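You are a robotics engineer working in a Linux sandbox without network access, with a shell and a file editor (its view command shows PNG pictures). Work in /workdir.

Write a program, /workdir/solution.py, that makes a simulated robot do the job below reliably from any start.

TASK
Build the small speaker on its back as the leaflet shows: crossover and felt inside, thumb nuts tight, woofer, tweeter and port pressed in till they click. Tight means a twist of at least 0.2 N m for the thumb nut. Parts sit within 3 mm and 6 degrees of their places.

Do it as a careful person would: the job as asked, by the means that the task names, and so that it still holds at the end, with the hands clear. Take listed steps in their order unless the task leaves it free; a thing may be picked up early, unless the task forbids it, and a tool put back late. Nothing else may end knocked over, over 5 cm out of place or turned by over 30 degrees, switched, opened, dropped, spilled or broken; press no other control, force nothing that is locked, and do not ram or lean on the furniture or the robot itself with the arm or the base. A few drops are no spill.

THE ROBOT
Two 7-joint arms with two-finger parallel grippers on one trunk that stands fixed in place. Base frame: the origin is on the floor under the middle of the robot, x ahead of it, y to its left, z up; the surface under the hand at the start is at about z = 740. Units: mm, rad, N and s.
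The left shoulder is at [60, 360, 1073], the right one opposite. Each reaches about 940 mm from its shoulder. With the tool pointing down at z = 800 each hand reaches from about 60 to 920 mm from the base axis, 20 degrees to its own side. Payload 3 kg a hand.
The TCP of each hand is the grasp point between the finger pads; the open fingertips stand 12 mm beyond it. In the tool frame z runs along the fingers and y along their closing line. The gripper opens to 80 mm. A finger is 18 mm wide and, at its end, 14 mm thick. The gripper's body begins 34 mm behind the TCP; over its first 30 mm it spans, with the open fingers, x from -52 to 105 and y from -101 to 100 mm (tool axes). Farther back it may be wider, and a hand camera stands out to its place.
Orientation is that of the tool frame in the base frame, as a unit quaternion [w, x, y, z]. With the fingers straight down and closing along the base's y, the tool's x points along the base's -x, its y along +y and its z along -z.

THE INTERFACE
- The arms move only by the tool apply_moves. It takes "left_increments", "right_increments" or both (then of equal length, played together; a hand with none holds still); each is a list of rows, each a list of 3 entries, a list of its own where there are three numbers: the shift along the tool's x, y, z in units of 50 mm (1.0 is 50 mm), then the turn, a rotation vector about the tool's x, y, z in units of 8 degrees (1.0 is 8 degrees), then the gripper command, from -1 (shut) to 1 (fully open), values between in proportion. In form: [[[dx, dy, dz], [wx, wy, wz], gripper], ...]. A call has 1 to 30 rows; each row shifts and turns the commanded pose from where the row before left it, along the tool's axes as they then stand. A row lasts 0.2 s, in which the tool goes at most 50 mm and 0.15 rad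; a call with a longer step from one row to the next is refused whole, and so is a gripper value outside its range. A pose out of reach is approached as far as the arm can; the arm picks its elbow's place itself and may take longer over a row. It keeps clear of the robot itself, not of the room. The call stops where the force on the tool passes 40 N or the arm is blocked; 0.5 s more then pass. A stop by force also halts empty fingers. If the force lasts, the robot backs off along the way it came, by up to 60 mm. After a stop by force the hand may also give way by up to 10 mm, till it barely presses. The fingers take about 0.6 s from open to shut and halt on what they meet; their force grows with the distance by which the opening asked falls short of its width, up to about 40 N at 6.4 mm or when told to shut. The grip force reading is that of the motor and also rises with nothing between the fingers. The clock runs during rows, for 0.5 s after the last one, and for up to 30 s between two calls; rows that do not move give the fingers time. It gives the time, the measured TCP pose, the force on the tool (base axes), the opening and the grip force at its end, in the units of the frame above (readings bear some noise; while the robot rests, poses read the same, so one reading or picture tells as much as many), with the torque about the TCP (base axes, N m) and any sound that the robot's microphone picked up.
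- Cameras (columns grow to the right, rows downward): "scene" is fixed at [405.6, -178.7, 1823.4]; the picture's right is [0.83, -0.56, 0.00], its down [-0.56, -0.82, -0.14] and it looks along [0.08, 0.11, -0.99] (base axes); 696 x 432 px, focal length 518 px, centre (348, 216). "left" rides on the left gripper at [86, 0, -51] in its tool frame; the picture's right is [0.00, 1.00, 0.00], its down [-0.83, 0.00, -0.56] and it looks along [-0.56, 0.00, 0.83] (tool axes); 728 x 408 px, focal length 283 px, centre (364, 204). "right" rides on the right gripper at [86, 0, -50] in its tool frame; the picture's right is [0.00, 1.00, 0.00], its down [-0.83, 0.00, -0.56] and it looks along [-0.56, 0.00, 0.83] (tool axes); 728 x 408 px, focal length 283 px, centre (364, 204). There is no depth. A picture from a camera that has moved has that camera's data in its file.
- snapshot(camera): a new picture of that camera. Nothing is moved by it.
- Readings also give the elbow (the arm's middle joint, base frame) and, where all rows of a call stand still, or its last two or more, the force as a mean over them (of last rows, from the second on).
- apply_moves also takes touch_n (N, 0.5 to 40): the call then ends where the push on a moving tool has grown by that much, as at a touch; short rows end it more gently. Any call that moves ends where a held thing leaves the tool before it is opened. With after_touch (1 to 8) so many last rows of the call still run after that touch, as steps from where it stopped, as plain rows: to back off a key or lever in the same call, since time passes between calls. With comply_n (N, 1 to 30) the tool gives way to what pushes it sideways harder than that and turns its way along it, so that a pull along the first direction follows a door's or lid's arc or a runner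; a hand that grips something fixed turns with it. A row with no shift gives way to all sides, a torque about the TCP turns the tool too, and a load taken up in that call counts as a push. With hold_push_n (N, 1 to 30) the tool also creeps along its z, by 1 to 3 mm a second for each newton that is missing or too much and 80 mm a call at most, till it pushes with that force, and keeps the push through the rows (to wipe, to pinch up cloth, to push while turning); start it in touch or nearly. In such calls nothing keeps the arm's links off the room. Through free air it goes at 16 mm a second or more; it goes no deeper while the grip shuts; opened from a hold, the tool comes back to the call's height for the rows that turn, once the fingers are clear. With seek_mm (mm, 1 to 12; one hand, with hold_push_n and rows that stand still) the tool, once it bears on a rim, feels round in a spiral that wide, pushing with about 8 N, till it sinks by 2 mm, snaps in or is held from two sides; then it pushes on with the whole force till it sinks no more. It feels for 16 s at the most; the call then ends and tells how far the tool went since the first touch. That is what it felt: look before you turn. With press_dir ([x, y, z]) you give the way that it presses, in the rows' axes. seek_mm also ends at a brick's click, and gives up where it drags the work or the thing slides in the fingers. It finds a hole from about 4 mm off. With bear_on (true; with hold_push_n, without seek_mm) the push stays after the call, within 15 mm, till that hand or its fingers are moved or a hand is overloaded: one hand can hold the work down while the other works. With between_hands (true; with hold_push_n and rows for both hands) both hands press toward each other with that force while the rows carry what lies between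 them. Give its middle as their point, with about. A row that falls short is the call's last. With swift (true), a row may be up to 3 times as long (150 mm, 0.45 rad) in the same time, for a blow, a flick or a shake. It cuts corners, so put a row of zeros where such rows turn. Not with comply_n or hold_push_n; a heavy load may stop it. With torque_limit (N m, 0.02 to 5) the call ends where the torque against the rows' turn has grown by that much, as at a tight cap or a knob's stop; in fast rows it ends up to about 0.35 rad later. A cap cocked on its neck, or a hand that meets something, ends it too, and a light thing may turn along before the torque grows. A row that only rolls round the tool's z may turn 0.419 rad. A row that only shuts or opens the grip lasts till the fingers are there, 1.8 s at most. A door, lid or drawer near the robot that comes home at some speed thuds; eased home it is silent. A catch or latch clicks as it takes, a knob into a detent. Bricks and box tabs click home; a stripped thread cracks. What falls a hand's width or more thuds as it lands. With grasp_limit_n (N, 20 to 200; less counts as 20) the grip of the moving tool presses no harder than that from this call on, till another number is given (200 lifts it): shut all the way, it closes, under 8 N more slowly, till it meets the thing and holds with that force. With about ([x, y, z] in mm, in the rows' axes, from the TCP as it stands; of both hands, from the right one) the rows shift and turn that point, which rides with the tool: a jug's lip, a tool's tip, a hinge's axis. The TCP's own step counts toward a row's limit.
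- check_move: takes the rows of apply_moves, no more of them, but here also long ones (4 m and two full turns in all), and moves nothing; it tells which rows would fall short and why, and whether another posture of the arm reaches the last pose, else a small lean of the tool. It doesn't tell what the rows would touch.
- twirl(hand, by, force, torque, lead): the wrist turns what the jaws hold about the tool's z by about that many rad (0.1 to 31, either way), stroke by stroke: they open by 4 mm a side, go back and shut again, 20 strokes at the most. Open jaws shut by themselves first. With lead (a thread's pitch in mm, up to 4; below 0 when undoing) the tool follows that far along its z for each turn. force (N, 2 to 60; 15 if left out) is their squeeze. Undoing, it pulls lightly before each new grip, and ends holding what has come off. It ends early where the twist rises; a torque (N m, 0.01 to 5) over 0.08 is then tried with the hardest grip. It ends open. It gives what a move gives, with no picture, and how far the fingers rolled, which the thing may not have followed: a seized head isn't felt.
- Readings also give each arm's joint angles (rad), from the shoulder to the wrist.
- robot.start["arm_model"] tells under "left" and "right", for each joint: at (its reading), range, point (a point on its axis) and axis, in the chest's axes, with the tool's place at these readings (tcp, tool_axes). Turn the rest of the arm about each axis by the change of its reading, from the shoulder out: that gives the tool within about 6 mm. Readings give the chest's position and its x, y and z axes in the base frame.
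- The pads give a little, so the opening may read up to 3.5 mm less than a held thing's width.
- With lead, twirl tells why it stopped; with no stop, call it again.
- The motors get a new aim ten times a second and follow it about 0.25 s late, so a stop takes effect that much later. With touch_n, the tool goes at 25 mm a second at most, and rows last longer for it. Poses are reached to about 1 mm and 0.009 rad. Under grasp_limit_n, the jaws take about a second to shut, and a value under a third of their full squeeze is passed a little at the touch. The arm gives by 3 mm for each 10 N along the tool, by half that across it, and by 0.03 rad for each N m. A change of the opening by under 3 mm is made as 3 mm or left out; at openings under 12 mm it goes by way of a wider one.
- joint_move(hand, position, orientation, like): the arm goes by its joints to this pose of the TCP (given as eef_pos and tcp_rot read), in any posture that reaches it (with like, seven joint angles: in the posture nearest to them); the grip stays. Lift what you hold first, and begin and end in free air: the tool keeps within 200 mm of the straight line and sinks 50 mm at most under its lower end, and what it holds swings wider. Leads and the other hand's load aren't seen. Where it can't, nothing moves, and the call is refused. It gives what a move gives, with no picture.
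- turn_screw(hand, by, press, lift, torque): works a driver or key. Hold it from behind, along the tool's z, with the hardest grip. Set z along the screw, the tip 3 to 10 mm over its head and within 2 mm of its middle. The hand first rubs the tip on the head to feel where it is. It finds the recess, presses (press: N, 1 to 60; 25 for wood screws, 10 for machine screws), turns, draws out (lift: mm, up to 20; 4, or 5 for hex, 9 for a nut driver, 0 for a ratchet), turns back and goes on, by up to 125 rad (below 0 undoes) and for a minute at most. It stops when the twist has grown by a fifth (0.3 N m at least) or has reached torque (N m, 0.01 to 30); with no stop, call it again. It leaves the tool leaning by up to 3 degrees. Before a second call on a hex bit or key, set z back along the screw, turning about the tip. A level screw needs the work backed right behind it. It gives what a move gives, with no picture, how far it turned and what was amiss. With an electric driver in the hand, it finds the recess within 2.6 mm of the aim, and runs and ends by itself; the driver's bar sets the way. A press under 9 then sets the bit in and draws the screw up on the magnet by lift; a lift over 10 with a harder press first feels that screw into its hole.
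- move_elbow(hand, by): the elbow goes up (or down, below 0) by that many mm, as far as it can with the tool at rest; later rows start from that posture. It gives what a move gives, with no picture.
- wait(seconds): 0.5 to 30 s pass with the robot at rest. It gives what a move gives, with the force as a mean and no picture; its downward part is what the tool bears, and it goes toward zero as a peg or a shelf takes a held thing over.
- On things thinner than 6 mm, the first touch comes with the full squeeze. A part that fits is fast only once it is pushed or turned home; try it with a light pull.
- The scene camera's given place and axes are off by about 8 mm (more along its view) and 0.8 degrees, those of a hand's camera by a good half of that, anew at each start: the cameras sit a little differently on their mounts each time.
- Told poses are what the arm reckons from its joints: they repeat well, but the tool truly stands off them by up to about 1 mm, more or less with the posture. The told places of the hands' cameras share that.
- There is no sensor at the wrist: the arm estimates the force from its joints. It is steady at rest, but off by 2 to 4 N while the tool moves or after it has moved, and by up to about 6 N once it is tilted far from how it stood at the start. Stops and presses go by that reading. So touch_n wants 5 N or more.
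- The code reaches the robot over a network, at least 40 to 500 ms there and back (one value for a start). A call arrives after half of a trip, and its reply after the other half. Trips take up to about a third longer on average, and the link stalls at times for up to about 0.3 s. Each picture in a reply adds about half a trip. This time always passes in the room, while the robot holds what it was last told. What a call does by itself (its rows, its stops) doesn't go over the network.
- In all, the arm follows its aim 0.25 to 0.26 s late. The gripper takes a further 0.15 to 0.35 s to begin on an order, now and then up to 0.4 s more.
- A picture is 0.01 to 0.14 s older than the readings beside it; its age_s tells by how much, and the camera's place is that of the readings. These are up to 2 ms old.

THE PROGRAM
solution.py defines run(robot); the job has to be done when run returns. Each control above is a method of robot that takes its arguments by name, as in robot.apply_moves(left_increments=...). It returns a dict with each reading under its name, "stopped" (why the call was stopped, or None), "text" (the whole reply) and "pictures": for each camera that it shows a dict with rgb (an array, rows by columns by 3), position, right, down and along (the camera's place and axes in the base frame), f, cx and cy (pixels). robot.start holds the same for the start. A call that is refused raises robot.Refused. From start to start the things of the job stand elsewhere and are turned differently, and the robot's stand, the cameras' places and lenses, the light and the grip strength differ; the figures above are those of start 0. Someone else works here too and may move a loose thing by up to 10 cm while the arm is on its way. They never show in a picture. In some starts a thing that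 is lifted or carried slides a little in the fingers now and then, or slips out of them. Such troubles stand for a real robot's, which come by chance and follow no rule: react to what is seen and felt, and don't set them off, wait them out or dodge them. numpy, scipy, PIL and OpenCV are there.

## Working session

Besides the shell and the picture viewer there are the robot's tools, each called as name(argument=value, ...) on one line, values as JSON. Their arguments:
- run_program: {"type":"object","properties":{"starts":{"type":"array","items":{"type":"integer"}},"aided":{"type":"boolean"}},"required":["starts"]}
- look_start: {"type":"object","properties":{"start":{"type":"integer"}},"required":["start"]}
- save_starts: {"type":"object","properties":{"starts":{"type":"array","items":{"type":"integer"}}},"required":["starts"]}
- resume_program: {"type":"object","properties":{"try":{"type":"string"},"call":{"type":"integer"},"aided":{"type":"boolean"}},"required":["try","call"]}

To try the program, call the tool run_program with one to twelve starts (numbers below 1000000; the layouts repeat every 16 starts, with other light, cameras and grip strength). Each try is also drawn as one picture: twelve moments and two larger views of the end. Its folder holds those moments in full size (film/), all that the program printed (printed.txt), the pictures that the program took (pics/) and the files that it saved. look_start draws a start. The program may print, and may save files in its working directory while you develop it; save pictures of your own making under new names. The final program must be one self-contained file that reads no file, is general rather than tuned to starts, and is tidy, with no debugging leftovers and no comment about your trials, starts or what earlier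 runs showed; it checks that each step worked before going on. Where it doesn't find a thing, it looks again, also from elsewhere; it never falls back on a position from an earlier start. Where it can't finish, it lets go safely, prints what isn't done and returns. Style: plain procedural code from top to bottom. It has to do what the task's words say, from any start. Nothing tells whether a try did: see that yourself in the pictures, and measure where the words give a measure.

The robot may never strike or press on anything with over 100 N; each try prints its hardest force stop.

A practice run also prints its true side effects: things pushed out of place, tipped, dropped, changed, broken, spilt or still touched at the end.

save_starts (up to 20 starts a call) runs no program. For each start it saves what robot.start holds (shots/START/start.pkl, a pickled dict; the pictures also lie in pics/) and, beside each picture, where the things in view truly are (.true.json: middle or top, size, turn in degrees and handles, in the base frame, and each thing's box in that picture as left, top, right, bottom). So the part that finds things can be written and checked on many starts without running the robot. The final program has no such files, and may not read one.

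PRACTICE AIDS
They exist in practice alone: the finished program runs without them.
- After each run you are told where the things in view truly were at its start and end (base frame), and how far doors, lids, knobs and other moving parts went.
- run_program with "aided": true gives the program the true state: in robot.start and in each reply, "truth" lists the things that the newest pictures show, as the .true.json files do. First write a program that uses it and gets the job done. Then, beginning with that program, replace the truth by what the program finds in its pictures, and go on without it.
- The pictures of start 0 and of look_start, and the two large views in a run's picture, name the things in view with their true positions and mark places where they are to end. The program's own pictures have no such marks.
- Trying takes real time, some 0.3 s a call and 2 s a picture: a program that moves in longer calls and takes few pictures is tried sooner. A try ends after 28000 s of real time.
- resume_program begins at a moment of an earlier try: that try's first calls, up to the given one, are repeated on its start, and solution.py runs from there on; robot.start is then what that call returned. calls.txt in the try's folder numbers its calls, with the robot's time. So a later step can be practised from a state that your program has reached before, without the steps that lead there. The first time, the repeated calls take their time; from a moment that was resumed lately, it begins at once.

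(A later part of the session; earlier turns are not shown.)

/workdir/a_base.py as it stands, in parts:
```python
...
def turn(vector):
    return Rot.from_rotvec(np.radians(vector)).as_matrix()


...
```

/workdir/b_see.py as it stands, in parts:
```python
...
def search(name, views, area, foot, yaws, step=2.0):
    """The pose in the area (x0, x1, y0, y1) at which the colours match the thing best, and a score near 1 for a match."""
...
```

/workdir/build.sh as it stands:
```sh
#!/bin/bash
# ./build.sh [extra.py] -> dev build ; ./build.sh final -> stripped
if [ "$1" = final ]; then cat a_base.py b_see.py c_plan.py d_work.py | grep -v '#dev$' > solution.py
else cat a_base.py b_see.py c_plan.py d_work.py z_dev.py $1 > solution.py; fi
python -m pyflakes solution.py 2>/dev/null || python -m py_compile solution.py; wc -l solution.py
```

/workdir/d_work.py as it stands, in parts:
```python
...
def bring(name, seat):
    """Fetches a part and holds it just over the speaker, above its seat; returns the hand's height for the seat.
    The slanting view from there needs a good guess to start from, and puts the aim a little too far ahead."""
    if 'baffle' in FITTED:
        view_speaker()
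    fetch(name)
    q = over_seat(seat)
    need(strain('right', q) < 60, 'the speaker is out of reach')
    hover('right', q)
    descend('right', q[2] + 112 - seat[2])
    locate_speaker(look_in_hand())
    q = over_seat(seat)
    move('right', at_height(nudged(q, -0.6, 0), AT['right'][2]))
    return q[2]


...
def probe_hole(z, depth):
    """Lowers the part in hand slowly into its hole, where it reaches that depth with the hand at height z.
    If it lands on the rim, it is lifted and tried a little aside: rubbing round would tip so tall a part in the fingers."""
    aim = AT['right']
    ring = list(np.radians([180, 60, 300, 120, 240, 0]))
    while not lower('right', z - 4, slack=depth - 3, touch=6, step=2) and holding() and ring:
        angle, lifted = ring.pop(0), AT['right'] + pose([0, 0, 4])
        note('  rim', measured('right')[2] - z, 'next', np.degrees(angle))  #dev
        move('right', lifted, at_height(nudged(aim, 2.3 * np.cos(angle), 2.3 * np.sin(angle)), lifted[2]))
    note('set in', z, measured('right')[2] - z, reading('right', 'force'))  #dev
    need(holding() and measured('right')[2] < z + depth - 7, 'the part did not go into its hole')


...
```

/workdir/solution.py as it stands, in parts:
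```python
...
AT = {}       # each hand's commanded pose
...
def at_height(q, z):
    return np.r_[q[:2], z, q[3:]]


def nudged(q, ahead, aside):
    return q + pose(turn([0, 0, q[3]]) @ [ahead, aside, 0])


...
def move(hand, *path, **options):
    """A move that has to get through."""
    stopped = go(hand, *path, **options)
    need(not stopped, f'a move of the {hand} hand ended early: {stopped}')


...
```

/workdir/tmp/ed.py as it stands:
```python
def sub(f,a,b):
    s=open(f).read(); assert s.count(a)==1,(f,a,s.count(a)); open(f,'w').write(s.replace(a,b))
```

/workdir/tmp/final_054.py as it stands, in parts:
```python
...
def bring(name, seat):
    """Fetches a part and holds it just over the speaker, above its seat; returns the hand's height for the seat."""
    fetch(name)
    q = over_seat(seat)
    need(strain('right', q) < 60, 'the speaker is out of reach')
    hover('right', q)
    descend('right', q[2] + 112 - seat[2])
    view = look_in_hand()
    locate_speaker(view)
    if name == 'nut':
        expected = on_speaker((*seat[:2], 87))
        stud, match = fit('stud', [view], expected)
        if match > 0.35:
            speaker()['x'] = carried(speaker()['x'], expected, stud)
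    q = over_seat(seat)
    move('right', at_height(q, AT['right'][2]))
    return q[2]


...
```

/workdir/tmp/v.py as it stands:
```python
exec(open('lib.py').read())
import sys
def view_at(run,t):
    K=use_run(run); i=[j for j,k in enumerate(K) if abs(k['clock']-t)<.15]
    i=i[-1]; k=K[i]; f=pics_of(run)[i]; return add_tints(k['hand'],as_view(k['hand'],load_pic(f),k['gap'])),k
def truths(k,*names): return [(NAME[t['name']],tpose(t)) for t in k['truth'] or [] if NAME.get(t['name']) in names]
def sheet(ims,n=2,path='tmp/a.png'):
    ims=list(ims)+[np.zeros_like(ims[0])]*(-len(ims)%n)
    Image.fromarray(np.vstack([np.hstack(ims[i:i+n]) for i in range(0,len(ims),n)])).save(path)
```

run_program(starts=[360,361,370], aided=true)

```text
start 360: the program ran to its end; ended at 408 s after 180 calls; force stops 0; side effects: none; picture: runs/058_start360/film.png
truly, at the start (base frame, mm): speaker cabinet middle [700.0, -159.0, 789.0], turned -93.0 degrees; crossover board middle [655.0, 103.0, 754.0], turned -5.0 degrees; felt block middle [783.0, 0.0, 753.0], turned -155.0 degrees; baffle board middle [750.0, -360.0, 766.0], turned -115.0 degrees; woofer middle [481.0, -56.0, 759.0], turned -161.0 degrees; tweeter middle [561.0, 32.0, 752.0], turned -66.0 degrees; port tube middle [772.0, 95.0, 758.0], turned 122.0 degrees; thumb nut middle [544.0, -174.0, 747.0], turned 71.0 degrees; thumb nut middle [674.0, 7.0, 747.0], turned -90.0 degrees; thumb nut middle [572.0, -402.0, 747.0], turned 43.0 degrees; thumb nut middle [587.0, -258.0, 747.0], turned -76.0 degrees; short glass valve middle [691.0, 255.0, 788.0], turned -90.0 degrees; lamp lens middle [622.0, 184.0, 754.0], turned -90.0 degrees; control knob middle [622.0, 231.0, 754.0], turned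 -90.0 degrees; metal valve middle [753.0, 195.0, 779.0], turned -90.0 degrees; control knob middle [622.0, 278.0, 754.0], turned -90.0 degrees
truly, at the end (base frame, mm): speaker cabinet middle [700.0, -160.0, 789.0], turned -93.0 degrees; crossover board middle [655.0, 103.0, 754.0], turned -5.0 degrees; felt block middle [783.0, 0.0, 753.0], turned -155.0 degrees; baffle board middle [693.0, -160.0, 822.0], turned -93.0 degrees; woofer middle [649.0, -158.0, 816.0], turned 161.0 degrees; tweeter middle [751.0, -163.0, 823.0], turned -108.0 degrees; port tube middle [705.0, -161.0, 817.0], turned 71.0 degrees; thumb nut middle [544.0, -174.0, 747.0], turned 71.0 degrees; thumb nut middle [674.0, 7.0, 747.0], turned -90.0 degrees; thumb nut middle [572.0, -402.0, 747.0], turned 43.0 degrees; thumb nut middle [587.0, -258.0, 747.0], turned -76.0 degrees; baffle rest middle [731.0, -351.0, 751.0], turned -115.0 degrees; control knob middle [622.0, 325.0, 754.0], turned -90.0 degrees; control knob middle [622.0, 278.0, 754.0], turned -90.0 degrees; control knob middle [622.0, 231.0, 754.0], turned -90.0 degrees; short glass valve middle [691.0, 255.0, 788.0], turned -90.0 degrees
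port: the port is not where it was
The speaker is built.

start 361: the program ran to its end; ended at 859 s after 393 calls; force stops 0; side effects: none; picture: runs/058_start361/film.png
truly, at the start (base frame, mm): speaker cabinet middle [637.0, -109.0, 789.0], turned -88.0 degrees; crossover board middle [473.0, -139.0, 754.0], turned 80.0 degrees; felt block middle [562.0, 50.0, 753.0], turned 156.0 degrees; baffle board middle [687.0, -306.0, 766.0], turned -90.0 degrees; woofer middle [769.0, 56.0, 759.0], turned -74.0 degrees; tweeter middle [823.0, 164.0, 752.0], turned -135.0 degrees; port tube middle [450.0, 47.0, 758.0], turned 4.0 degrees; thumb nut middle [779.0, -119.0, 747.0], turned 152.0 degrees; thumb nut middle [675.0, 49.0, 747.0], turned -10.0 degrees; thumb nut middle [468.0, -286.0, 747.0], turned -61.0 degrees; thumb nut middle [764.0, -207.0, 747.0], turned -31.0 degrees; short glass valve middle [641.0, 305.0, 788.0], turned -90.0 degrees; metal valve middle [703.0, 245.0, 779.0], turned -90.0 degrees; tall glass valve middle [765.0, 305.0, 802.0], turned -90.0 degrees; transformer module middle [703.0, 305.0, 775.0], turned -90.0 degrees; transformer module middle [765.0, 245.0, 780.0], turned -90.0 degrees
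truly, at the end (base frame, mm): speaker cabinet middle [612.0, -109.0, 789.0], turned -88.0 degrees; crossover board middle [446.0, 141.0, 754.0], turned 94.0 degrees; felt block middle [562.0, 50.0, 753.0], turned 156.0 degrees; baffle board middle [605.0, -109.0, 822.0], turned -88.0 degrees; woofer middle [561.0, -111.0, 816.0], turned -132.0 degrees; tweeter middle [663.0, -106.0, 823.0], turned -141.0 degrees; port tube middle [617.0, -108.0, 817.0], turned -35.0 degrees; thumb nut middle [779.0, -119.0, 747.0], turned 152.0 degrees; thumb nut middle [675.0, 49.0, 747.0], turned -10.0 degrees; thumb nut middle [468.0, -286.0, 747.0], turned -61.0 degrees; thumb nut middle [764.0, -207.0, 747.0], turned -31.0 degrees; baffle rest middle [665.0, -306.0, 751.0], turned -90.0 degrees; control knob middle [572.0, 375.0, 754.0], turned -90.0 degrees; control knob middle [572.0, 328.0, 754.0], turned -90.0 degrees; short glass valve middle [641.0, 305.0, 788.0], turned -90.0 degrees; control knob middle [572.0, 281.0, 754.0], turned -90.0 degrees
port: the part did not go into its hole
tweeter: the part did not go into its hole
tweeter: the part did not go into its hole
The speaker is built.

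start 370: the program ran to its end; ended at 715 s after 383 calls; force stops 0; side effects: none; picture: runs/058_start370/film.png
truly, at the start (base frame, mm): speaker cabinet middle [648.0, -95.0, 789.0], turned -93.0 degrees; crossover board middle [455.0, -1.0, 754.0], turned -101.0 degrees; felt block middle [764.0, 30.0, 753.0], turned -78.0 degrees; baffle board middle [633.0, -276.0, 766.0], turned -89.0 degrees; woofer middle [524.0, 130.0, 759.0], turned 177.0 degrees; tweeter middle [725.0, 124.0, 752.0], turned -107.0 degrees; port tube middle [602.0, 100.0, 758.0], turned 158.0 degrees; thumb nut middle [663.0, 9.0, 747.0], turned -78.0 degrees; thumb nut middle [668.0, 89.0, 747.0], turned -166.0 degrees; thumb nut middle [786.0, -200.0, 747.0], turned -159.0 degrees; thumb nut middle [459.0, -103.0, 747.0], turned -42.0 degrees; baffle rest middle [612.0, -277.0, 751.0], turned -89.0 degrees; short glass valve middle [641.0, 305.0, 788.0], turned -90.0 degrees; lamp lens middle [572.0, 234.0, 754.0], turned -90.0 degrees; control knob middle [572.0, 281.0, 754.0], turned -90.0 degrees; control knob middle [572.0, 328.0, 754.0], turned -90.0 degrees
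truly, at the end (base frame, mm): speaker cabinet middle [647.0, -94.0, 789.0], turned -93.0 degrees; crossover board middle [455.0, -1.0, 754.0], turned -101.0 degrees; felt block middle [764.0, 30.0, 753.0], turned -78.0 degrees; baffle board middle [641.0, -93.0, 822.0], turned -93.0 degrees; woofer middle [597.0, -91.0, 816.0], turned 129.0 degrees; tweeter middle [699.0, -97.0, 823.0], turned 150.0 degrees; port tube middle [653.0, -94.0, 817.0], turned 120.0 degrees; thumb nut middle [663.0, 9.0, 747.0], turned -78.0 degrees; thumb nut middle [668.0, 89.0, 747.0], turned -166.0 degrees; thumb nut middle [786.0, -200.0, 747.0], turned -159.0 degrees; thumb nut middle [459.0, -103.0, 747.0], turned -42.0 degrees; baffle rest middle [612.0, -277.0, 751.0], turned -89.0 degrees; control knob middle [572.0, 375.0, 754.0], turned -90.0 degrees; control knob middle [572.0, 328.0, 754.0], turned -90.0 degrees; short glass valve middle [641.0, 305.0, 788.0], turned -90.0 degrees; control knob middle [572.0, 281.0, 754.0], turned -90.0 degrees
port: the part did not go into its hole
port: the part did not go into its hole
tweeter: the part did not go into its hole
The speaker is built.
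```

```bash
cd /workdir; for r in runs/058_*; do echo == $r; grep -E "STEP (port|woofer|tweeter)|SABOTAGE|  rim|SLID (tweeter|port|woofer)|TROUBLE|set in|press" $r/log.txt | awk '/STEP port/{p=1} p' | cut -c1-130; done | head -150
```

```text
== runs/058_start360
  87.0 STEP port
 105.3 TROUBLE port the port is not where it was
 164.9 STEP port
 255.9 SABOTAGE port 1.8315642570869488 2.073192126952407
 264.2   rim 28.0 next 180.0
 272.9 set in 841.3 1.400000000000091 [0.4, -0.1, 1.2]
 275.4 press 22 [ 704.9 -158.2  841.3   -2.7    0.2   -0.1] [-7.0, -4.1, 20.9] ['heard: snap']
 278.8 STEP woofer
 307.1 SABOTAGE woofer -0.008998461406034964 -2.8088868202096773
 315.4 set in 840.8 1.400000000000091 [1.6, 0.6, 0.0]
 317.9 press 22 [ 648.4 -157.4  841.    -3.    -0.1    0. ] [-7.0, 0.5, 19.6] ['heard: snap']
 321.8 STEP tweeter
 351.7 SABOTAGE tweeter -2.5066458292382983 0.14541970357235445
 359.8   rim 16.100000000000023 next 180.0
 366.2   rim 16.200000000000045 next 59.99999999999999
 372.6   rim 15.600000000000023 next 300.0
 378.8   rim 15.600000000000023 next 119.99999999999999
 382.3    SLID tweeter [-0.3  0.6  0.3  0.2  3. ] tilt 3.0 at [ 747.2 -160.6  856.3   -3.3    0.     0.2]
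 385.4   rim 15.799999999999955 next 239.99999999999997
 391.4   rim 16.399999999999977 next 0.0
 396.3 set in 840.5 1.7000000000000455 [-0.3, -0.7, 2.6]
 398.9    SLID tweeter [ 0.4 -0.1 -0.2  0.4 -3. ] tilt 0.0 at [ 750.5 -162.4  841.1   -2.7    0.2   -0.1]
 398.9 press 22 [ 750.5 -162.4  841.1   -2.7    0.2   -0.1] [-5.7, -2.1, 21.1] ['heard: snap']
== runs/058_start361
 150.9 STEP port
 180.0 SABOTAGE port -1.8658603324853413 1.3188280764171572
 188.2   rim 27.899999999999977 next 180.0
 194.4   rim 28.100000000000023 next 59.99999999999999
 200.5   rim 28.5 next 300.0
 203.6    SLID port tube [ 1.4 -0.6 -0.4  1.3  3. ] tilt 3.0 at [ 617.3 -110.1  868.7    1.7   -0.     0.1]
 206.6   rim 27.600000000000023 next 119.99999999999999
 212.7   rim 28.5 next 239.99999999999997
 218.8   rim 27.899999999999977 next 0.0
 225.0 set in 841.0 27.5 [-0.1, -0.4, 0.4]
 225.0 TROUBLE port the part did not go into its hole
 296.1 STEP port
 334.1 SABOTAGE port 2.5033019371265524 0.199893090123701
 341.7 set in 840.6 1.3999999999999773 [-0.5, 0.4, 0.7]
 344.1 press 22 [ 619.5 -108.8  840.5    1.8    0.    -0.1] [-10.5, -5.5, 22.4] ['heard: snap']
 348.0 STEP woofer
 423.0 SABOTAGE woofer -2.023643083412221 0.23047484632496168
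 430.7 set in 840.9 1.3999999999999773 [0.9, -0.4, 0.2]
 433.3 press 22 [ 561.1 -110.9  841.     1.9    0.3    0.1] [-4.1, -4.0, 20.5] ['heard: snap']
 437.1 STEP tweeter
 514.6 SABOTAGE tweeter -2.106848082928284 0.5853137863052432
 519.6    SLID tweeter [ 0.7 -0.3  0.4 -1.2  3. ] tilt 3.0 at [ 659.3 -105.9  856.5    2.1    0.2   -0.1]
 522.6   rim 15.399999999999977 next 180.0
 528.7   rim 15.5 next 59.99999999999999
 534.6   rim 16.600000000000023 next 300.0
 538.1    SLID tweeter [ 1.2  0.6  0.3 -1.   5. ] tilt 8.0 at [ 659.6 -108.5  855.8    2.1    0.1   -0.1]
 541.1   rim 14.700000000000045 next 119.99999999999999
 547.0   rim 16.800000000000068 next 239.99999999999997
 553.3    SLID tweeter [ 0.6 -0.5 -0.4  0.   3. ] tilt 11.0 at [ 658.1 -108.   855.4    2.1    0.2   -0.1]
 553.3   rim 14.5 next 0.0
 556.8    SLID tweeter [ 1.   0.  -0.8 -2.   8. ] tilt 19.0 at [ 661.3 -107.   853.6    2.1   -0.3   -0.1]
 559.9    SLID tweeter [ 1.2  0.1  0.5 -2.   5. ] tilt 24.0 at [ 661.5 -106.1  853.1    2.1   -0.2   -0. ]
 559.9 set in 840.9 12.200000000000045 [0.0, 0.1, 0.8]
 559.9 TROUBLE tweeter the part did not go into its hole
 638.6 STEP tweeter
 678.5 SABOTAGE tweeter -2.869275523138575 -0.3839223622134607
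 686.5    SLID tweeter [ 0.7  0.5  0.4 -0.   3. ] tilt 3.0 at [ 659.  -107.6  856.9    1.9    0.1   -0.1]
 686.5   rim 15.299999999999955 next 180.0
 693.0   rim 15.299999999999955 next 59.99999999999999
 699.0   rim 16.100000000000023 next 300.0
 705.1   rim 16.0 next 119.99999999999999
 711.3   rim 16.100000000000023 next 239.99999999999997
 717.4   rim 15.399999999999977 next 0.0
 723.5    SLID tweeter [ 0.7 -0.2 -0.8 -0.6  3. ] tilt 6.0 at [ 660.9 -107.4  856.1    2.5   -0.5    0.1]
 723.5 set in 841.6 14.5 [-0.5, 0.0, 0.3]
 723.5 TROUBLE tweeter the part did not go into its hole
 800.7 STEP tweeter
 846.6 set in 841.3 1.5 [0.9, -0.8, 1.4]
 849.0 press 22 [ 662.4 -106.7  841.4    2.3    0.5    0. ] [-5.1, -4.4, 22.4] ['heard: snap']
== runs/058_start370
  77.6 STEP port
 104.6 SABOTAGE port -1.7639793239688657 -1.3157887012699652
 112.3   rim 27.799999999999955 next 180.0
 113.4    SLID port tube [ 0.5  0.3 -0.6  0.1  3. ] tilt 3.0 at [646.1 -96.8 872.2  -2.2  -0.2   0. ]
 117.3   rim 27.899999999999977 next 59.99999999999999
 122.8    SLID port tube [1.8 0.1 0.6 1.  3. ] tilt 6.0 at [649.9 -94.  867.8  -2.2  -0.2   0. ]
 122.8   rim 27.299999999999955 next 300.0
 128.2   rim 28.299999999999955 next 119.99999999999999
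 133.7   rim 27.399999999999977 next 239.99999999999997
 134.8    SLID port tube [-0.2 -0.5 -0.7  0.   3. ] tilt 9.0 at [646.6 -97.7 872.1  -2.2   0.    0.5]
 139.1   rim 28.0 next 0.0
 144.7    SLID port tube [ 1.3 -0.4 -0.3  1.   4. ] tilt 13.0 at [651.  -96.2 866.8  -2.2  -0.2   0. ]
 144.7 set in 840.5 26.299999999999955 [-0.3, -0.7, 0.7]
 144.7 TROUBLE port the part did not go into its hole
 208.0 STEP port
 243.9 SABOTAGE port -1.5251201047516443 -2.566760040288398
 250.9   rim 28.299999999999955 next 180.0
 256.3   rim 28.199999999999932 next 59.99999999999999
 261.7   rim 27.799999999999955 next 300.0
 267.0   rim 28.399999999999977 next 119.99999999999999
 272.5   rim 27.899999999999977 next 239.99999999999997
 277.9   rim 28.299999999999955 next 0.0
 283.1 set in 840.1 28.299999999999955 [-1.1, -0.6, -1.3]
 283.1 TROUBLE port the part did not go into its hole
 348.4 STEP port
 392.4   rim 27.899999999999977 next 180.0
 397.6   rim 27.799999999999955 next 59.99999999999999
 402.9   rim 28.299999999999955 next 300.0
 408.1   rim 27.5 next 119.99999999999999
 413.3   rim 28.199999999999932 next 239.99999999999997
 418.8    SLID port tube [ 0.4 -0.4 -0.3 -0.3  3. ] tilt 3.0 at [648.2 -96.9 868.3  -2.7  -0.1   0.3]
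 418.8   rim 27.699999999999932 next 0.0
 424.2 set in 840.6 1.8999999999999773 [-0.6, -0.9, 1.0]
 426.5    SLID port tube [-0.3 -0.5 -0.1  0.1 -3. ] tilt 0.0 at [652.8 -95.3 840.2  -2.9   0.1   0.1]
 426.5 press 22 [652.8 -95.3 840.2  -2.9   0.1   0.1] [-9.3, -3.0, 20.9] ['heard: snap']
 429.8 STEP woofer
 455.3 SABOTAGE woofer -0.9480997847121193 2.461382542754534
 462.1 set in 841.0 8.0 [-0.4, -2.6, -2.0]
 464.4 press 22 [594.1 -90.5 840.6  -2.3   0.3  -0.2] [-7.9, -7.9, 17.9] ['heard: snap']
 468.1 STEP tweeter
 540.0 SABOTAGE tweeter -1.9153651514948462 0.6973104439607775
 547.5    SLID tweeter [-0.3 -0.3  0.3 -1.3  3. ] tilt 3.0 at [691.7 -95.3 856.7  -2.7   0.2   0.1]
 547.5   rim 15.200000000000045 next 180.0
 552.8   rim 15.299999999999955 next 59.99999999999999
 558.3   rim 16.0 next 300.0
 563.5   rim 15.200000000000045 next 119.99999999999999
 568.8   rim 16.0 next 239.99999999999997
 574.4   rim 15.399999999999977 next 0.0
 579.7 set in 841.5 15.100000000000023 [-0.7, 0.4, 1.2]
 579.7 TROUBLE tweeter the part did not go into its hole
 644.4 STEP tweeter
 681.4 SABOTAGE tweeter 1.539622550574867 2.2631300158761585
 688.8   rim 16.0 next 180.0
 694.1   rim 16.0 next 59.99999999999999
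 699.5   rim 16.200000000000045 next 300.0
 703.9 set in 841.4 1.2000000000000455 [-1.6, -0.6, -0.1]
 706.2 press 22 [697.2 -96.2 841.5  -2.7   0.3  -0.1] [-9.4, -4.5, 20.9] ['heard: snap']
```

```bash
cd /workdir && cat > tmp/h5.py <<'E'
exec(open('tmp/v.py').read())
import re
num=lambda s: np.array([float(v) for v in s.split()])
allr=[]
for run in sorted(glob.glob('runs/05[5678]_*')+glob.glob('runs/03[68]_*')):
    if not os.path.exists(run+'/log.txt'): continue
    L=[l for l in open(run+'/log.txt') if ' pic ' not in l]
    out=[]
    for i,l in enumerate(L[:-1]):
        m=re.search(r'in hand (\w+) \[([^\]]*)\].* err \[([^\]]*)\] tilt ([\d.]+)',l)
        n=re.search(r'find baffle \[([^\]]*)\].* err \[([^\]]*)\]',L[i+1])
        if m and n and l[:6]==L[i+1][:6]:
            name,x,e=m[1],num(m[2]),num(m[3]); b,be=num(n[1]),num(n[2])
            hov=[re.search(r'hover right \[([^\]]*)\]',k) for k in L[max(i-6,0):i]]; hov=[h for h in hov if h]
            if not hov: continue
            yaw=num(hov[-1][1])[3]
            r=x[:2]-b[:2]
            seat_err=be[:2]+np.radians(be[3])*np.array([-r[1],r[0]])
            d=np.r_[seat_err-e[:2],0]@turn([0,0,yaw])
            out.append((name,*d[:2])); allr.append((run[5:8],name,*d[:2]))
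    if run[5:8]>='057': print(run[5:],' '.join(f'{n[:2]} {a:+.1f},{s:+.1f} ' for n,a,s in out))
for grp in (('036','038'),('055','056'),('057',),('058',)):
  for n in ('nut','port','woofer','tweeter'):
    r=np.array([a[2:] for a in allr if a[1]==n and a[0] in grp])
    if len(r): print(grp,n,len(r),'mean',r.mean(0),'sd',r.std(0),'range',r[:,0].min().round(1),r[:,0].max().round(1))
E
python tmp/h5.py
```

```text
057_start362 nu +1.6,-0.5  nu +0.9,-0.8  nu +0.9,+0.3  nu +1.4,+0.1  po -0.4,+0.1  wo +0.1,+0.2  tw +2.3,-1.4 
057_start363 nu +0.3,-1.2  nu +0.5,+0.4  nu +0.0,-0.3  nu +0.1,+0.3  po -0.2,-0.9  wo +0.6,+0.5  tw +0.8,-0.0 
057_start364 nu +1.2,-0.5  nu +0.7,-0.0  nu +0.3,-0.3  nu -0.4,-0.5  po +0.8,+1.0  wo +0.1,+0.4  tw -0.3,+0.5 
057_start365 nu -1.1,+0.8  nu +0.1,-0.3  nu -0.4,+0.3  nu -0.5,-0.2  po +1.0,+0.4  wo +0.5,+0.3  tw +0.8,+0.8 
057_start366 nu -0.0,+0.4  nu -0.3,-0.3  nu -0.1,+0.3  nu -0.7,+0.6  po +0.9,-0.4  wo +0.4,+0.2  tw -0.8,-0.1 
057_start367 nu +1.8,-0.0  nu -0.7,-0.5  nu -0.3,+0.3  nu -0.3,-0.5  po -0.8,-0.7  wo +0.4,+0.2  tw -0.4,-0.5 
057_start368 nu +0.7,-0.2  nu -1.1,-0.1  nu +0.3,+0.1  nu +0.6,-0.7  po +0.1,+0.0  wo -0.1,-0.1  tw -0.4,-0.1 
057_start369 nu -0.7,-0.7  nu -0.4,+0.1  nu -0.1,-0.1  nu -0.6,-0.7  po -0.3,-0.7  wo -0.3,-0.4  tw +0.1,-0.5 
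057_start370 nu +1.5,-0.5  nu -0.2,-0.7  nu -1.1,+0.5  nu -0.5,+2.1  po -0.2,+1.4  po +0.9,+0.7  wo +0.2,+1.2  tw -0.3,+0.8 
057_start371 nu +0.1,-0.2  nu -0.1,-1.1  nu -0.6,+0.9  nu +2.8,-1.0  po +0.4,-0.2  wo +1.0,-0.4  tw +0.0,+0.1 
058_start360 po +1.8,+0.1  wo +0.3,-0.4  tw +1.4,+0.3 
058_start361 po +0.6,-0.2  po +0.2,+1.5  wo +0.8,-0.2  tw -0.0,-0.5  tw -0.1,-0.4  tw +0.4,+0.2 
058_start370 po -0.4,+1.1  po -0.2,+0.2  po +0.2,+0.3  wo +0.1,-0.7  tw -0.0,-1.1  tw +0.4,-0.3 
('036', '038') nut 80 mean [-0.01 -0.09] sd [0.93 0.58] range -3.1 2.1
('036', '038') port 21 mean [0.51 0.01] sd [0.58 0.53] range -0.5 1.5
('036', '038') woofer 20 mean [0.56 0.14] sd [0.71 0.46] range -1.5 1.7
('036', '038') tweeter 20 mean [ 0.52 -0.02] sd [0.74 0.6 ] range -0.8 1.9
('055', '056') nut 28 mean [ 0.45 -0.01] sd [0.62 0.83] range -0.8 2.1
('055', '056') port 7 mean [0.31 0.4 ] sd [0.39 0.64] range -0.2 0.9
('055', '056') woofer 6 mean [ 0.66 -0.46] sd [0.36 0.26] range 0.1 1.3
('055', '056') tweeter 13 mean [ 0.9  -0.18] sd [0.81 0.62] range -0.7 2.1
('057',) nut 40 mean [ 0.14 -0.12] sd [0.86 0.61] range -1.1 2.8
('057',) port 11 mean [0.21 0.07] sd [0.6  0.69] range -0.8 1.0
('057',) woofer 10 mean [0.27 0.21] sd [0.36 0.44] range -0.3 1.0
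('057',) tweeter 10 mean [ 0.19 -0.04] sd [0.86 0.63] range -0.8 2.3
('058',) port 6 mean [0.37 0.49] sd [0.71 0.6 ] range -0.4 1.8
('058',) woofer 3 mean [ 0.41 -0.43] sd [0.29 0.21] range 0.1 0.8
('058',) tweeter 6 mean [ 0.34 -0.3 ] sd [0.52 0.46] range -0.1 1.4
```

```bash
cd /workdir && awk '$1>=348 && $1<=427' runs/058_start370/log.txt | grep -v " pic " | cut -c1-200; awk '$1>=379 && $1<=427' runs/058_start370/trace.txt | cut -c1-150
```

```text
 348.4 hover right [589.8  40.  905.   89.7   0.    0. ] 1 err [-0.3 -0.  -0.1 -0.  -0.  -0.2] elbow [252.0, -228.8, 1302.1]
 348.4   heights port [592.  80. 740.   0.   0.   0.] 0.87 guess [590.  80. 740.   0.   0.   0.]
 348.4   raw port [593.4  81.2 738.    0.   -0.2   1. ]
 348.4 EXAMINE port [592.7  79.9 740.    0.    0.    0. ] [-1.3 -0.1  0.  -0. ] tilt 0
 348.4 STEP port
 361.2 hover right [614.3 -93.5 960.   -2.5   0.    0. ] 1 err [-0.2  0.4  0.4  0.1  0.1  0.2] elbow [212.9, -268.9, 1346.8]
 361.2 find baffle [639.4 -94.1 818.  267.5] from guess [ 0.1  0.5  0.  -0. ] score 0.95 match 0.88 err [-1.6  1.9  0.5  0.5] tilt 0
 366.2 hover right [592.7  79.9 782.   40.    0.    0. ] 1 err [ 0.3 -1.4  0.  -0.  -0.   0.1] elbow [252.0, -199.0, 1282.0]
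 371.2 find port [593.   79.2 740.    0. ] from guess [ 0.3 -0.7  0.   0. ] score 0.84 match 0.64 err [-1.  -0.8  0.  -0. ] tilt 0
 376.8 picked port right [593.   79.2 782.   40.   -0.   -0. ] err [-0.8  0.8 -0.4 -0.  -0.   0.1] width 29.4 [-1.7, -0.2, 0.1]
 376.8 in hand port [592.2  80.5 739.6   0.    0.    0. ] moved [0.8 0.7 0.  0.  0.  0. ] match 0.63 sunk 0.31 err [-0.8 -0.5 -0.4 -0. ] tilt 0
 382.8 hover right [650.6 -94.6 840.6  -2.5  -0.   -0. ] 2 err [ 0.5 -0.3  0.4  0.2  0.2 -0.2] elbow [254.0, -245.0, 1309.9]
 383.9 in hand port [651.  -93.9 851.3 -42.5   0.    0. ] moved [-0.2  0.2  0.   0.   0.   0. ] match 0.68 sunk 0.31 err [-2.   1.1 -0.7  0. ] tilt 1
 383.9 find baffle [639.2 -94.7 818.  267.4] from guess [-0.2 -0.6  0.  -0.1] score 0.46 match 0.70 err [-1.8  1.3  0.5  0.4] tilt 0
 392.4   rim 27.899999999999977 next 180.0
 397.6   rim 27.799999999999955 next 59.99999999999999
 402.9   rim 28.299999999999955 next 300.0
 408.1   rim 27.5 next 119.99999999999999
 413.3   rim 28.199999999999932 next 239.99999999999997
 418.8    SLID port tube [ 0.4 -0.4 -0.3 -0.3  3. ] tilt 3.0 at [648.2 -96.9 868.3  -2.7  -0.1   0.3]
 418.8   rim 27.699999999999932 next 0.0
 424.2 set in 840.6 1.8999999999999773 [-0.6, -0.9, 1.0]
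 426.5    SLID port tube [-0.3 -0.5 -0.1  0.1 -3. ] tilt 0.0 at [652.8 -95.3 840.2  -2.9   0.1   0.1]
 426.5    EXTRA right ['heard: snap']
 426.5 press 22 [652.8 -95.3 840.2  -2.9   0.1   0.1] [-9.3, -3.0, 20.9] ['heard: snap']
 379.1 right 6 {} [592.4  79.5 900.3  40.   -0.    0.1] F [0.1, 0.2, -1.8] T [-0.17, -0.06, -0.05] w 29.4 32.8 elb [252.8, -200.0, 1282.1] [0.695, 0.6
 382.8 right 10 {} [651.1 -94.9 900.4  -2.3   0.2  -0.2] F [0.3, -0.4, -1.0] T [-0.07, -0.01, 0.01] w 29.4 32.7 elb [254.0, -245.0, 1309.9] [0.611, 0.
 383.9 right 2 {'touch_n': 9} [651.4 -94.7 893.7  -2.3   0.2  -0.3] F [-0.5, 1.0, 1.4] T [-0.22, -0.11, 0.09] w 29.4 32.7 elb [256.0, -244.0, 1306.9] 
 386.2 right 1 {} [650.  -95.2 894.   -2.3   0.2  -0.3] F [0.2, 0.8, 0.3] T [-0.2, -0.04, -0.04] w 29.4 33.5 elb [255.0, -243.9, 1307.9] [0.611, 0.517
 389.8 right 29 {'touch_n': 6} [649.7 -94.9 868.7  -2.3   0.2  -0.3] F [-2.0, -0.1, 1.8] T [-0.16, -0.18, 0.15] w 29.4 33.2 elb [264.0, -239.0, 1297.9
 390.7 right 1 {} [649.5 -95.  872.7  -2.3   0.2  -0.3] F [-1.2, 0.7, -1.5] T [-0.09, -0.13, -0.02] w 29.4 33.1 elb [262.0, -240.0, 1300.1] [0.604, 0.
 392.4 right 19 {'touch_n': 6} [649.6 -94.9 868.5  -2.3   0.2  -0.3] F [-0.9, -0.7, -0.2] T [-0.08, -0.02, 0.06] w 29.4 33.2 elb [263.9, -239.0, 1298.
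 393.6 right 2 {} [647.7 -95.4 872.7  -2.7  -0.2   0.3] F [-1.0, -0.3, -1.1] T [-0.17, -0.01, 0.1] w 29.4 33.3 elb [262.0, -242.1, 1301.0] [0.597, 0.5
 395.2 right 18 {'touch_n': 6} [647.8 -95.7 868.5  -2.7  -0.2   0.3] F [-0.5, -0.3, -0.4] T [-0.1, 0.07, -0.01] w 29.4 32.9 elb [264.1, -241.1, 1299.1
 396.1 right 1 {} [648.  -95.4 872.6  -2.7  -0.2   0.3] F [-0.2, 0.0, -0.2] T [-0.12, -0.08, -0.08] w 29.4 32.7 elb [262.1, -241.9, 1300.9] [0.595, 0.
 397.6 right 18 {'touch_n': 6} [648.3 -95.6 868.4  -2.7  -0.2   0.3] F [0.0, -0.8, 0.2] T [-0.05, 0.02, 0.01] w 29.4 32.3 elb [264.0, -241.0, 1298.9] 
 398.7 right 2 {} [650.4 -93.5 872.2  -2.7  -0.2   0.3] F [-0.9, -0.9, 0.6] T [0.02, -0.11, 0.02] w 29.4 33.4 elb [264.0, -241.0, 1298.9] [0.595, 0.55
 400.3 right 18 {'touch_n': 6} [650.4 -93.4 868.9  -2.7  -0.2   0.3] F [0.5, -0.3, 0.1] T [-0.01, 0.25, 0.06] w 29.4 32.8 elb [265.1, -240.0, 1296.9] 
 401.2 right 1 {} [650.6 -93.2 872.9  -2.7  -0.2   0.3] F [-0.9, -0.3, -2.6] T [-0.05, 0.0, 0.07] w 29.4 33.6 elb [264.1, -240.9, 1299.0] [0.593, 0.55
 402.9 right 19 {'touch_n': 6} [650.7 -93.3 868.9  -2.7  -0.2   0.3] F [0.0, -1.3, -0.6] T [0.07, -0.12, 0.12] w 29.4 32.5 elb [265.1, -239.9, 1297.1]
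 404.0 right 2 {} [650.8 -97.8 872.7  -2.7   0.1  -0.3] F [-1.2, 2.2, -0.2] T [-0.3, -0.11, 0.01] w 29.4 32.9 elb [263.0, -241.1, 1300.2] [0.595, 0.55
 405.5 right 19 {'touch_n': 6} [650.8 -97.3 868.6  -2.7   0.1  -0.3] F [-1.6, -0.6, 0.0] T [-0.02, -0.12, 0.2] w 29.4 33.1 elb [265.1, -240.0, 1298.1]
 406.4 right 1 {} [650.6 -97.4 872.8  -2.7   0.1  -0.3] F [-1.3, -1.2, -1.9] T [0.02, -0.12, -0.06] w 29.4 32.9 elb [262.9, -241.0, 1300.0] [0.595, 0.
 408.1 right 18 {'touch_n': 6} [651.1 -97.4 868.1  -2.7   0.1  -0.3] F [-1.6, -0.7, -0.6] T [-0.07, -0.06, 0.06] w 29.4 33.3 elb [264.9, -240.1, 1297.
 409.2 right 2 {} [648.7 -93.3 872.4  -2.3   0.2  -0.3] F [-1.5, -0.4, -1.0] T [0.13, -0.11, 0.07] w 29.4 33.0 elb [262.0, -240.1, 1300.0] [0.599, 0.5
 410.9 right 18 {'touch_n': 6} [649.1 -93.4 868.9  -2.3   0.2  -0.3] F [-0.6, -1.7, -1.0] T [0.23, -0.03, -0.01] w 29.4 33.0 elb [264.0, -240.2, 1298.
 411.8 right 1 {} [648.9 -93.4 872.8  -2.3   0.2  -0.3] F [-0.4, -1.7, -3.2] T [0.0, 0.0, -0.09] w 29.4 33.0 elb [263.0, -241.1, 1300.0] [0.597, 0.552
 413.3 right 19 {'touch_n': 6} [649.1 -93.3 868.8  -2.3   0.2  -0.2] F [-2.3, -0.9, 0.9] T [-0.03, -0.17, 0.12] w 29.4 33.1 elb [264.0, -240.0, 1298.1
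 414.4 right 2 {} [648.5 -97.7 872.7  -2.7  -0.1   0.5] F [-2.3, -0.9, -1.0] T [-0.07, -0.11, 0.02] w 29.4 33.0 elb [263.0, -243.0, 1301.0] [0.585, 0.
 416.1 right 19 {'touch_n': 6} [649.1 -97.6 868.1  -2.7  -0.1   0.5] F [-1.6, -0.9, 1.8] T [-0.01, -0.21, 0.0] w 29.4 32.7 elb [265.0, -242.9, 1298.9]
 417.0 right 1 {} [648.1 -97.5 871.9  -2.9  -0.2   0.5] F [-0.9, -1.5, -1.4] T [0.1, -0.23, 0.1] w 29.4 33.0 elb [262.8, -243.0, 1300.8] [0.585, 0.546
 418.8 right 18 {'touch_n': 6} [648.2 -96.9 868.3  -2.7  -0.1   0.3] F [-0.2, 0.2, -0.6] T [-0.12, 0.04, -0.05] w 29.4 32.9 elb [264.0, -243.1, 1299.1
 419.9 right 2 {} [652.1 -96.1 871.8  -2.9  -0.2  -0.1] F [-1.0, -1.1, -1.0] T [0.0, -0.02, 0.04] w 29.4 33.1 elb [264.8, -242.0, 1297.9] [0.586, 0.55
 424.2 right 18 {'touch_n': 6} [652.8 -95.2 842.5  -2.9  -0.2  -0.1] F [-0.6, -0.9, 1.0] T [0.0, -0.02, 0.11] w 29.4 32.7 elb [276.1, -236.1, 1283.9] 
 426.5 right 8 {'hold_push_n': 22} [652.8 -95.3 840.2  -2.9   0.1   0.1] F [-9.3, -3.0, 20.9] T [-0.08, -0.09, 0.02] w 29.4 33.3 elb [277.2, -236.0, 1
```

```bash
cd /workdir && python - <<'E'
exec(open('tmp/ed.py').read())
sub('d_work.py',"""    The slanting view from there needs a good guess to start from, and puts the aim a little too far ahead.\"\"\"""","""    The slanting view from there needs a good guess to start from, so the closed speaker is measured first.\"\"\"""")
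sub('d_work.py',"move('right', at_height(nudged(q, -0.6, 0), AT['right'][2]))","move('right', at_height(q, AT['right'][2]))")
sub('d_work.py',"[180, 60, 300, 120, 240, 0]","[0, 180, 60, 240, 120, 300]")
E
./build.sh final; cp solution.py tmp/final_059.py; for f in a_base b_see c_plan d_work; do cp $f.py tmp/${f}_059.py; done
grep -nE "note\(|DEBUG|DEV|pickle|open\(|truth|trace|dump|keep\(" solution.py; python -c "import ast;ast.parse(open('solution.py').read())"; awk 'length>150' solution.py | wc -l; diff tmp/final_054.py solution.py | grep -c '^[<>]'
```

```text
1614 solution.py
1
119
```

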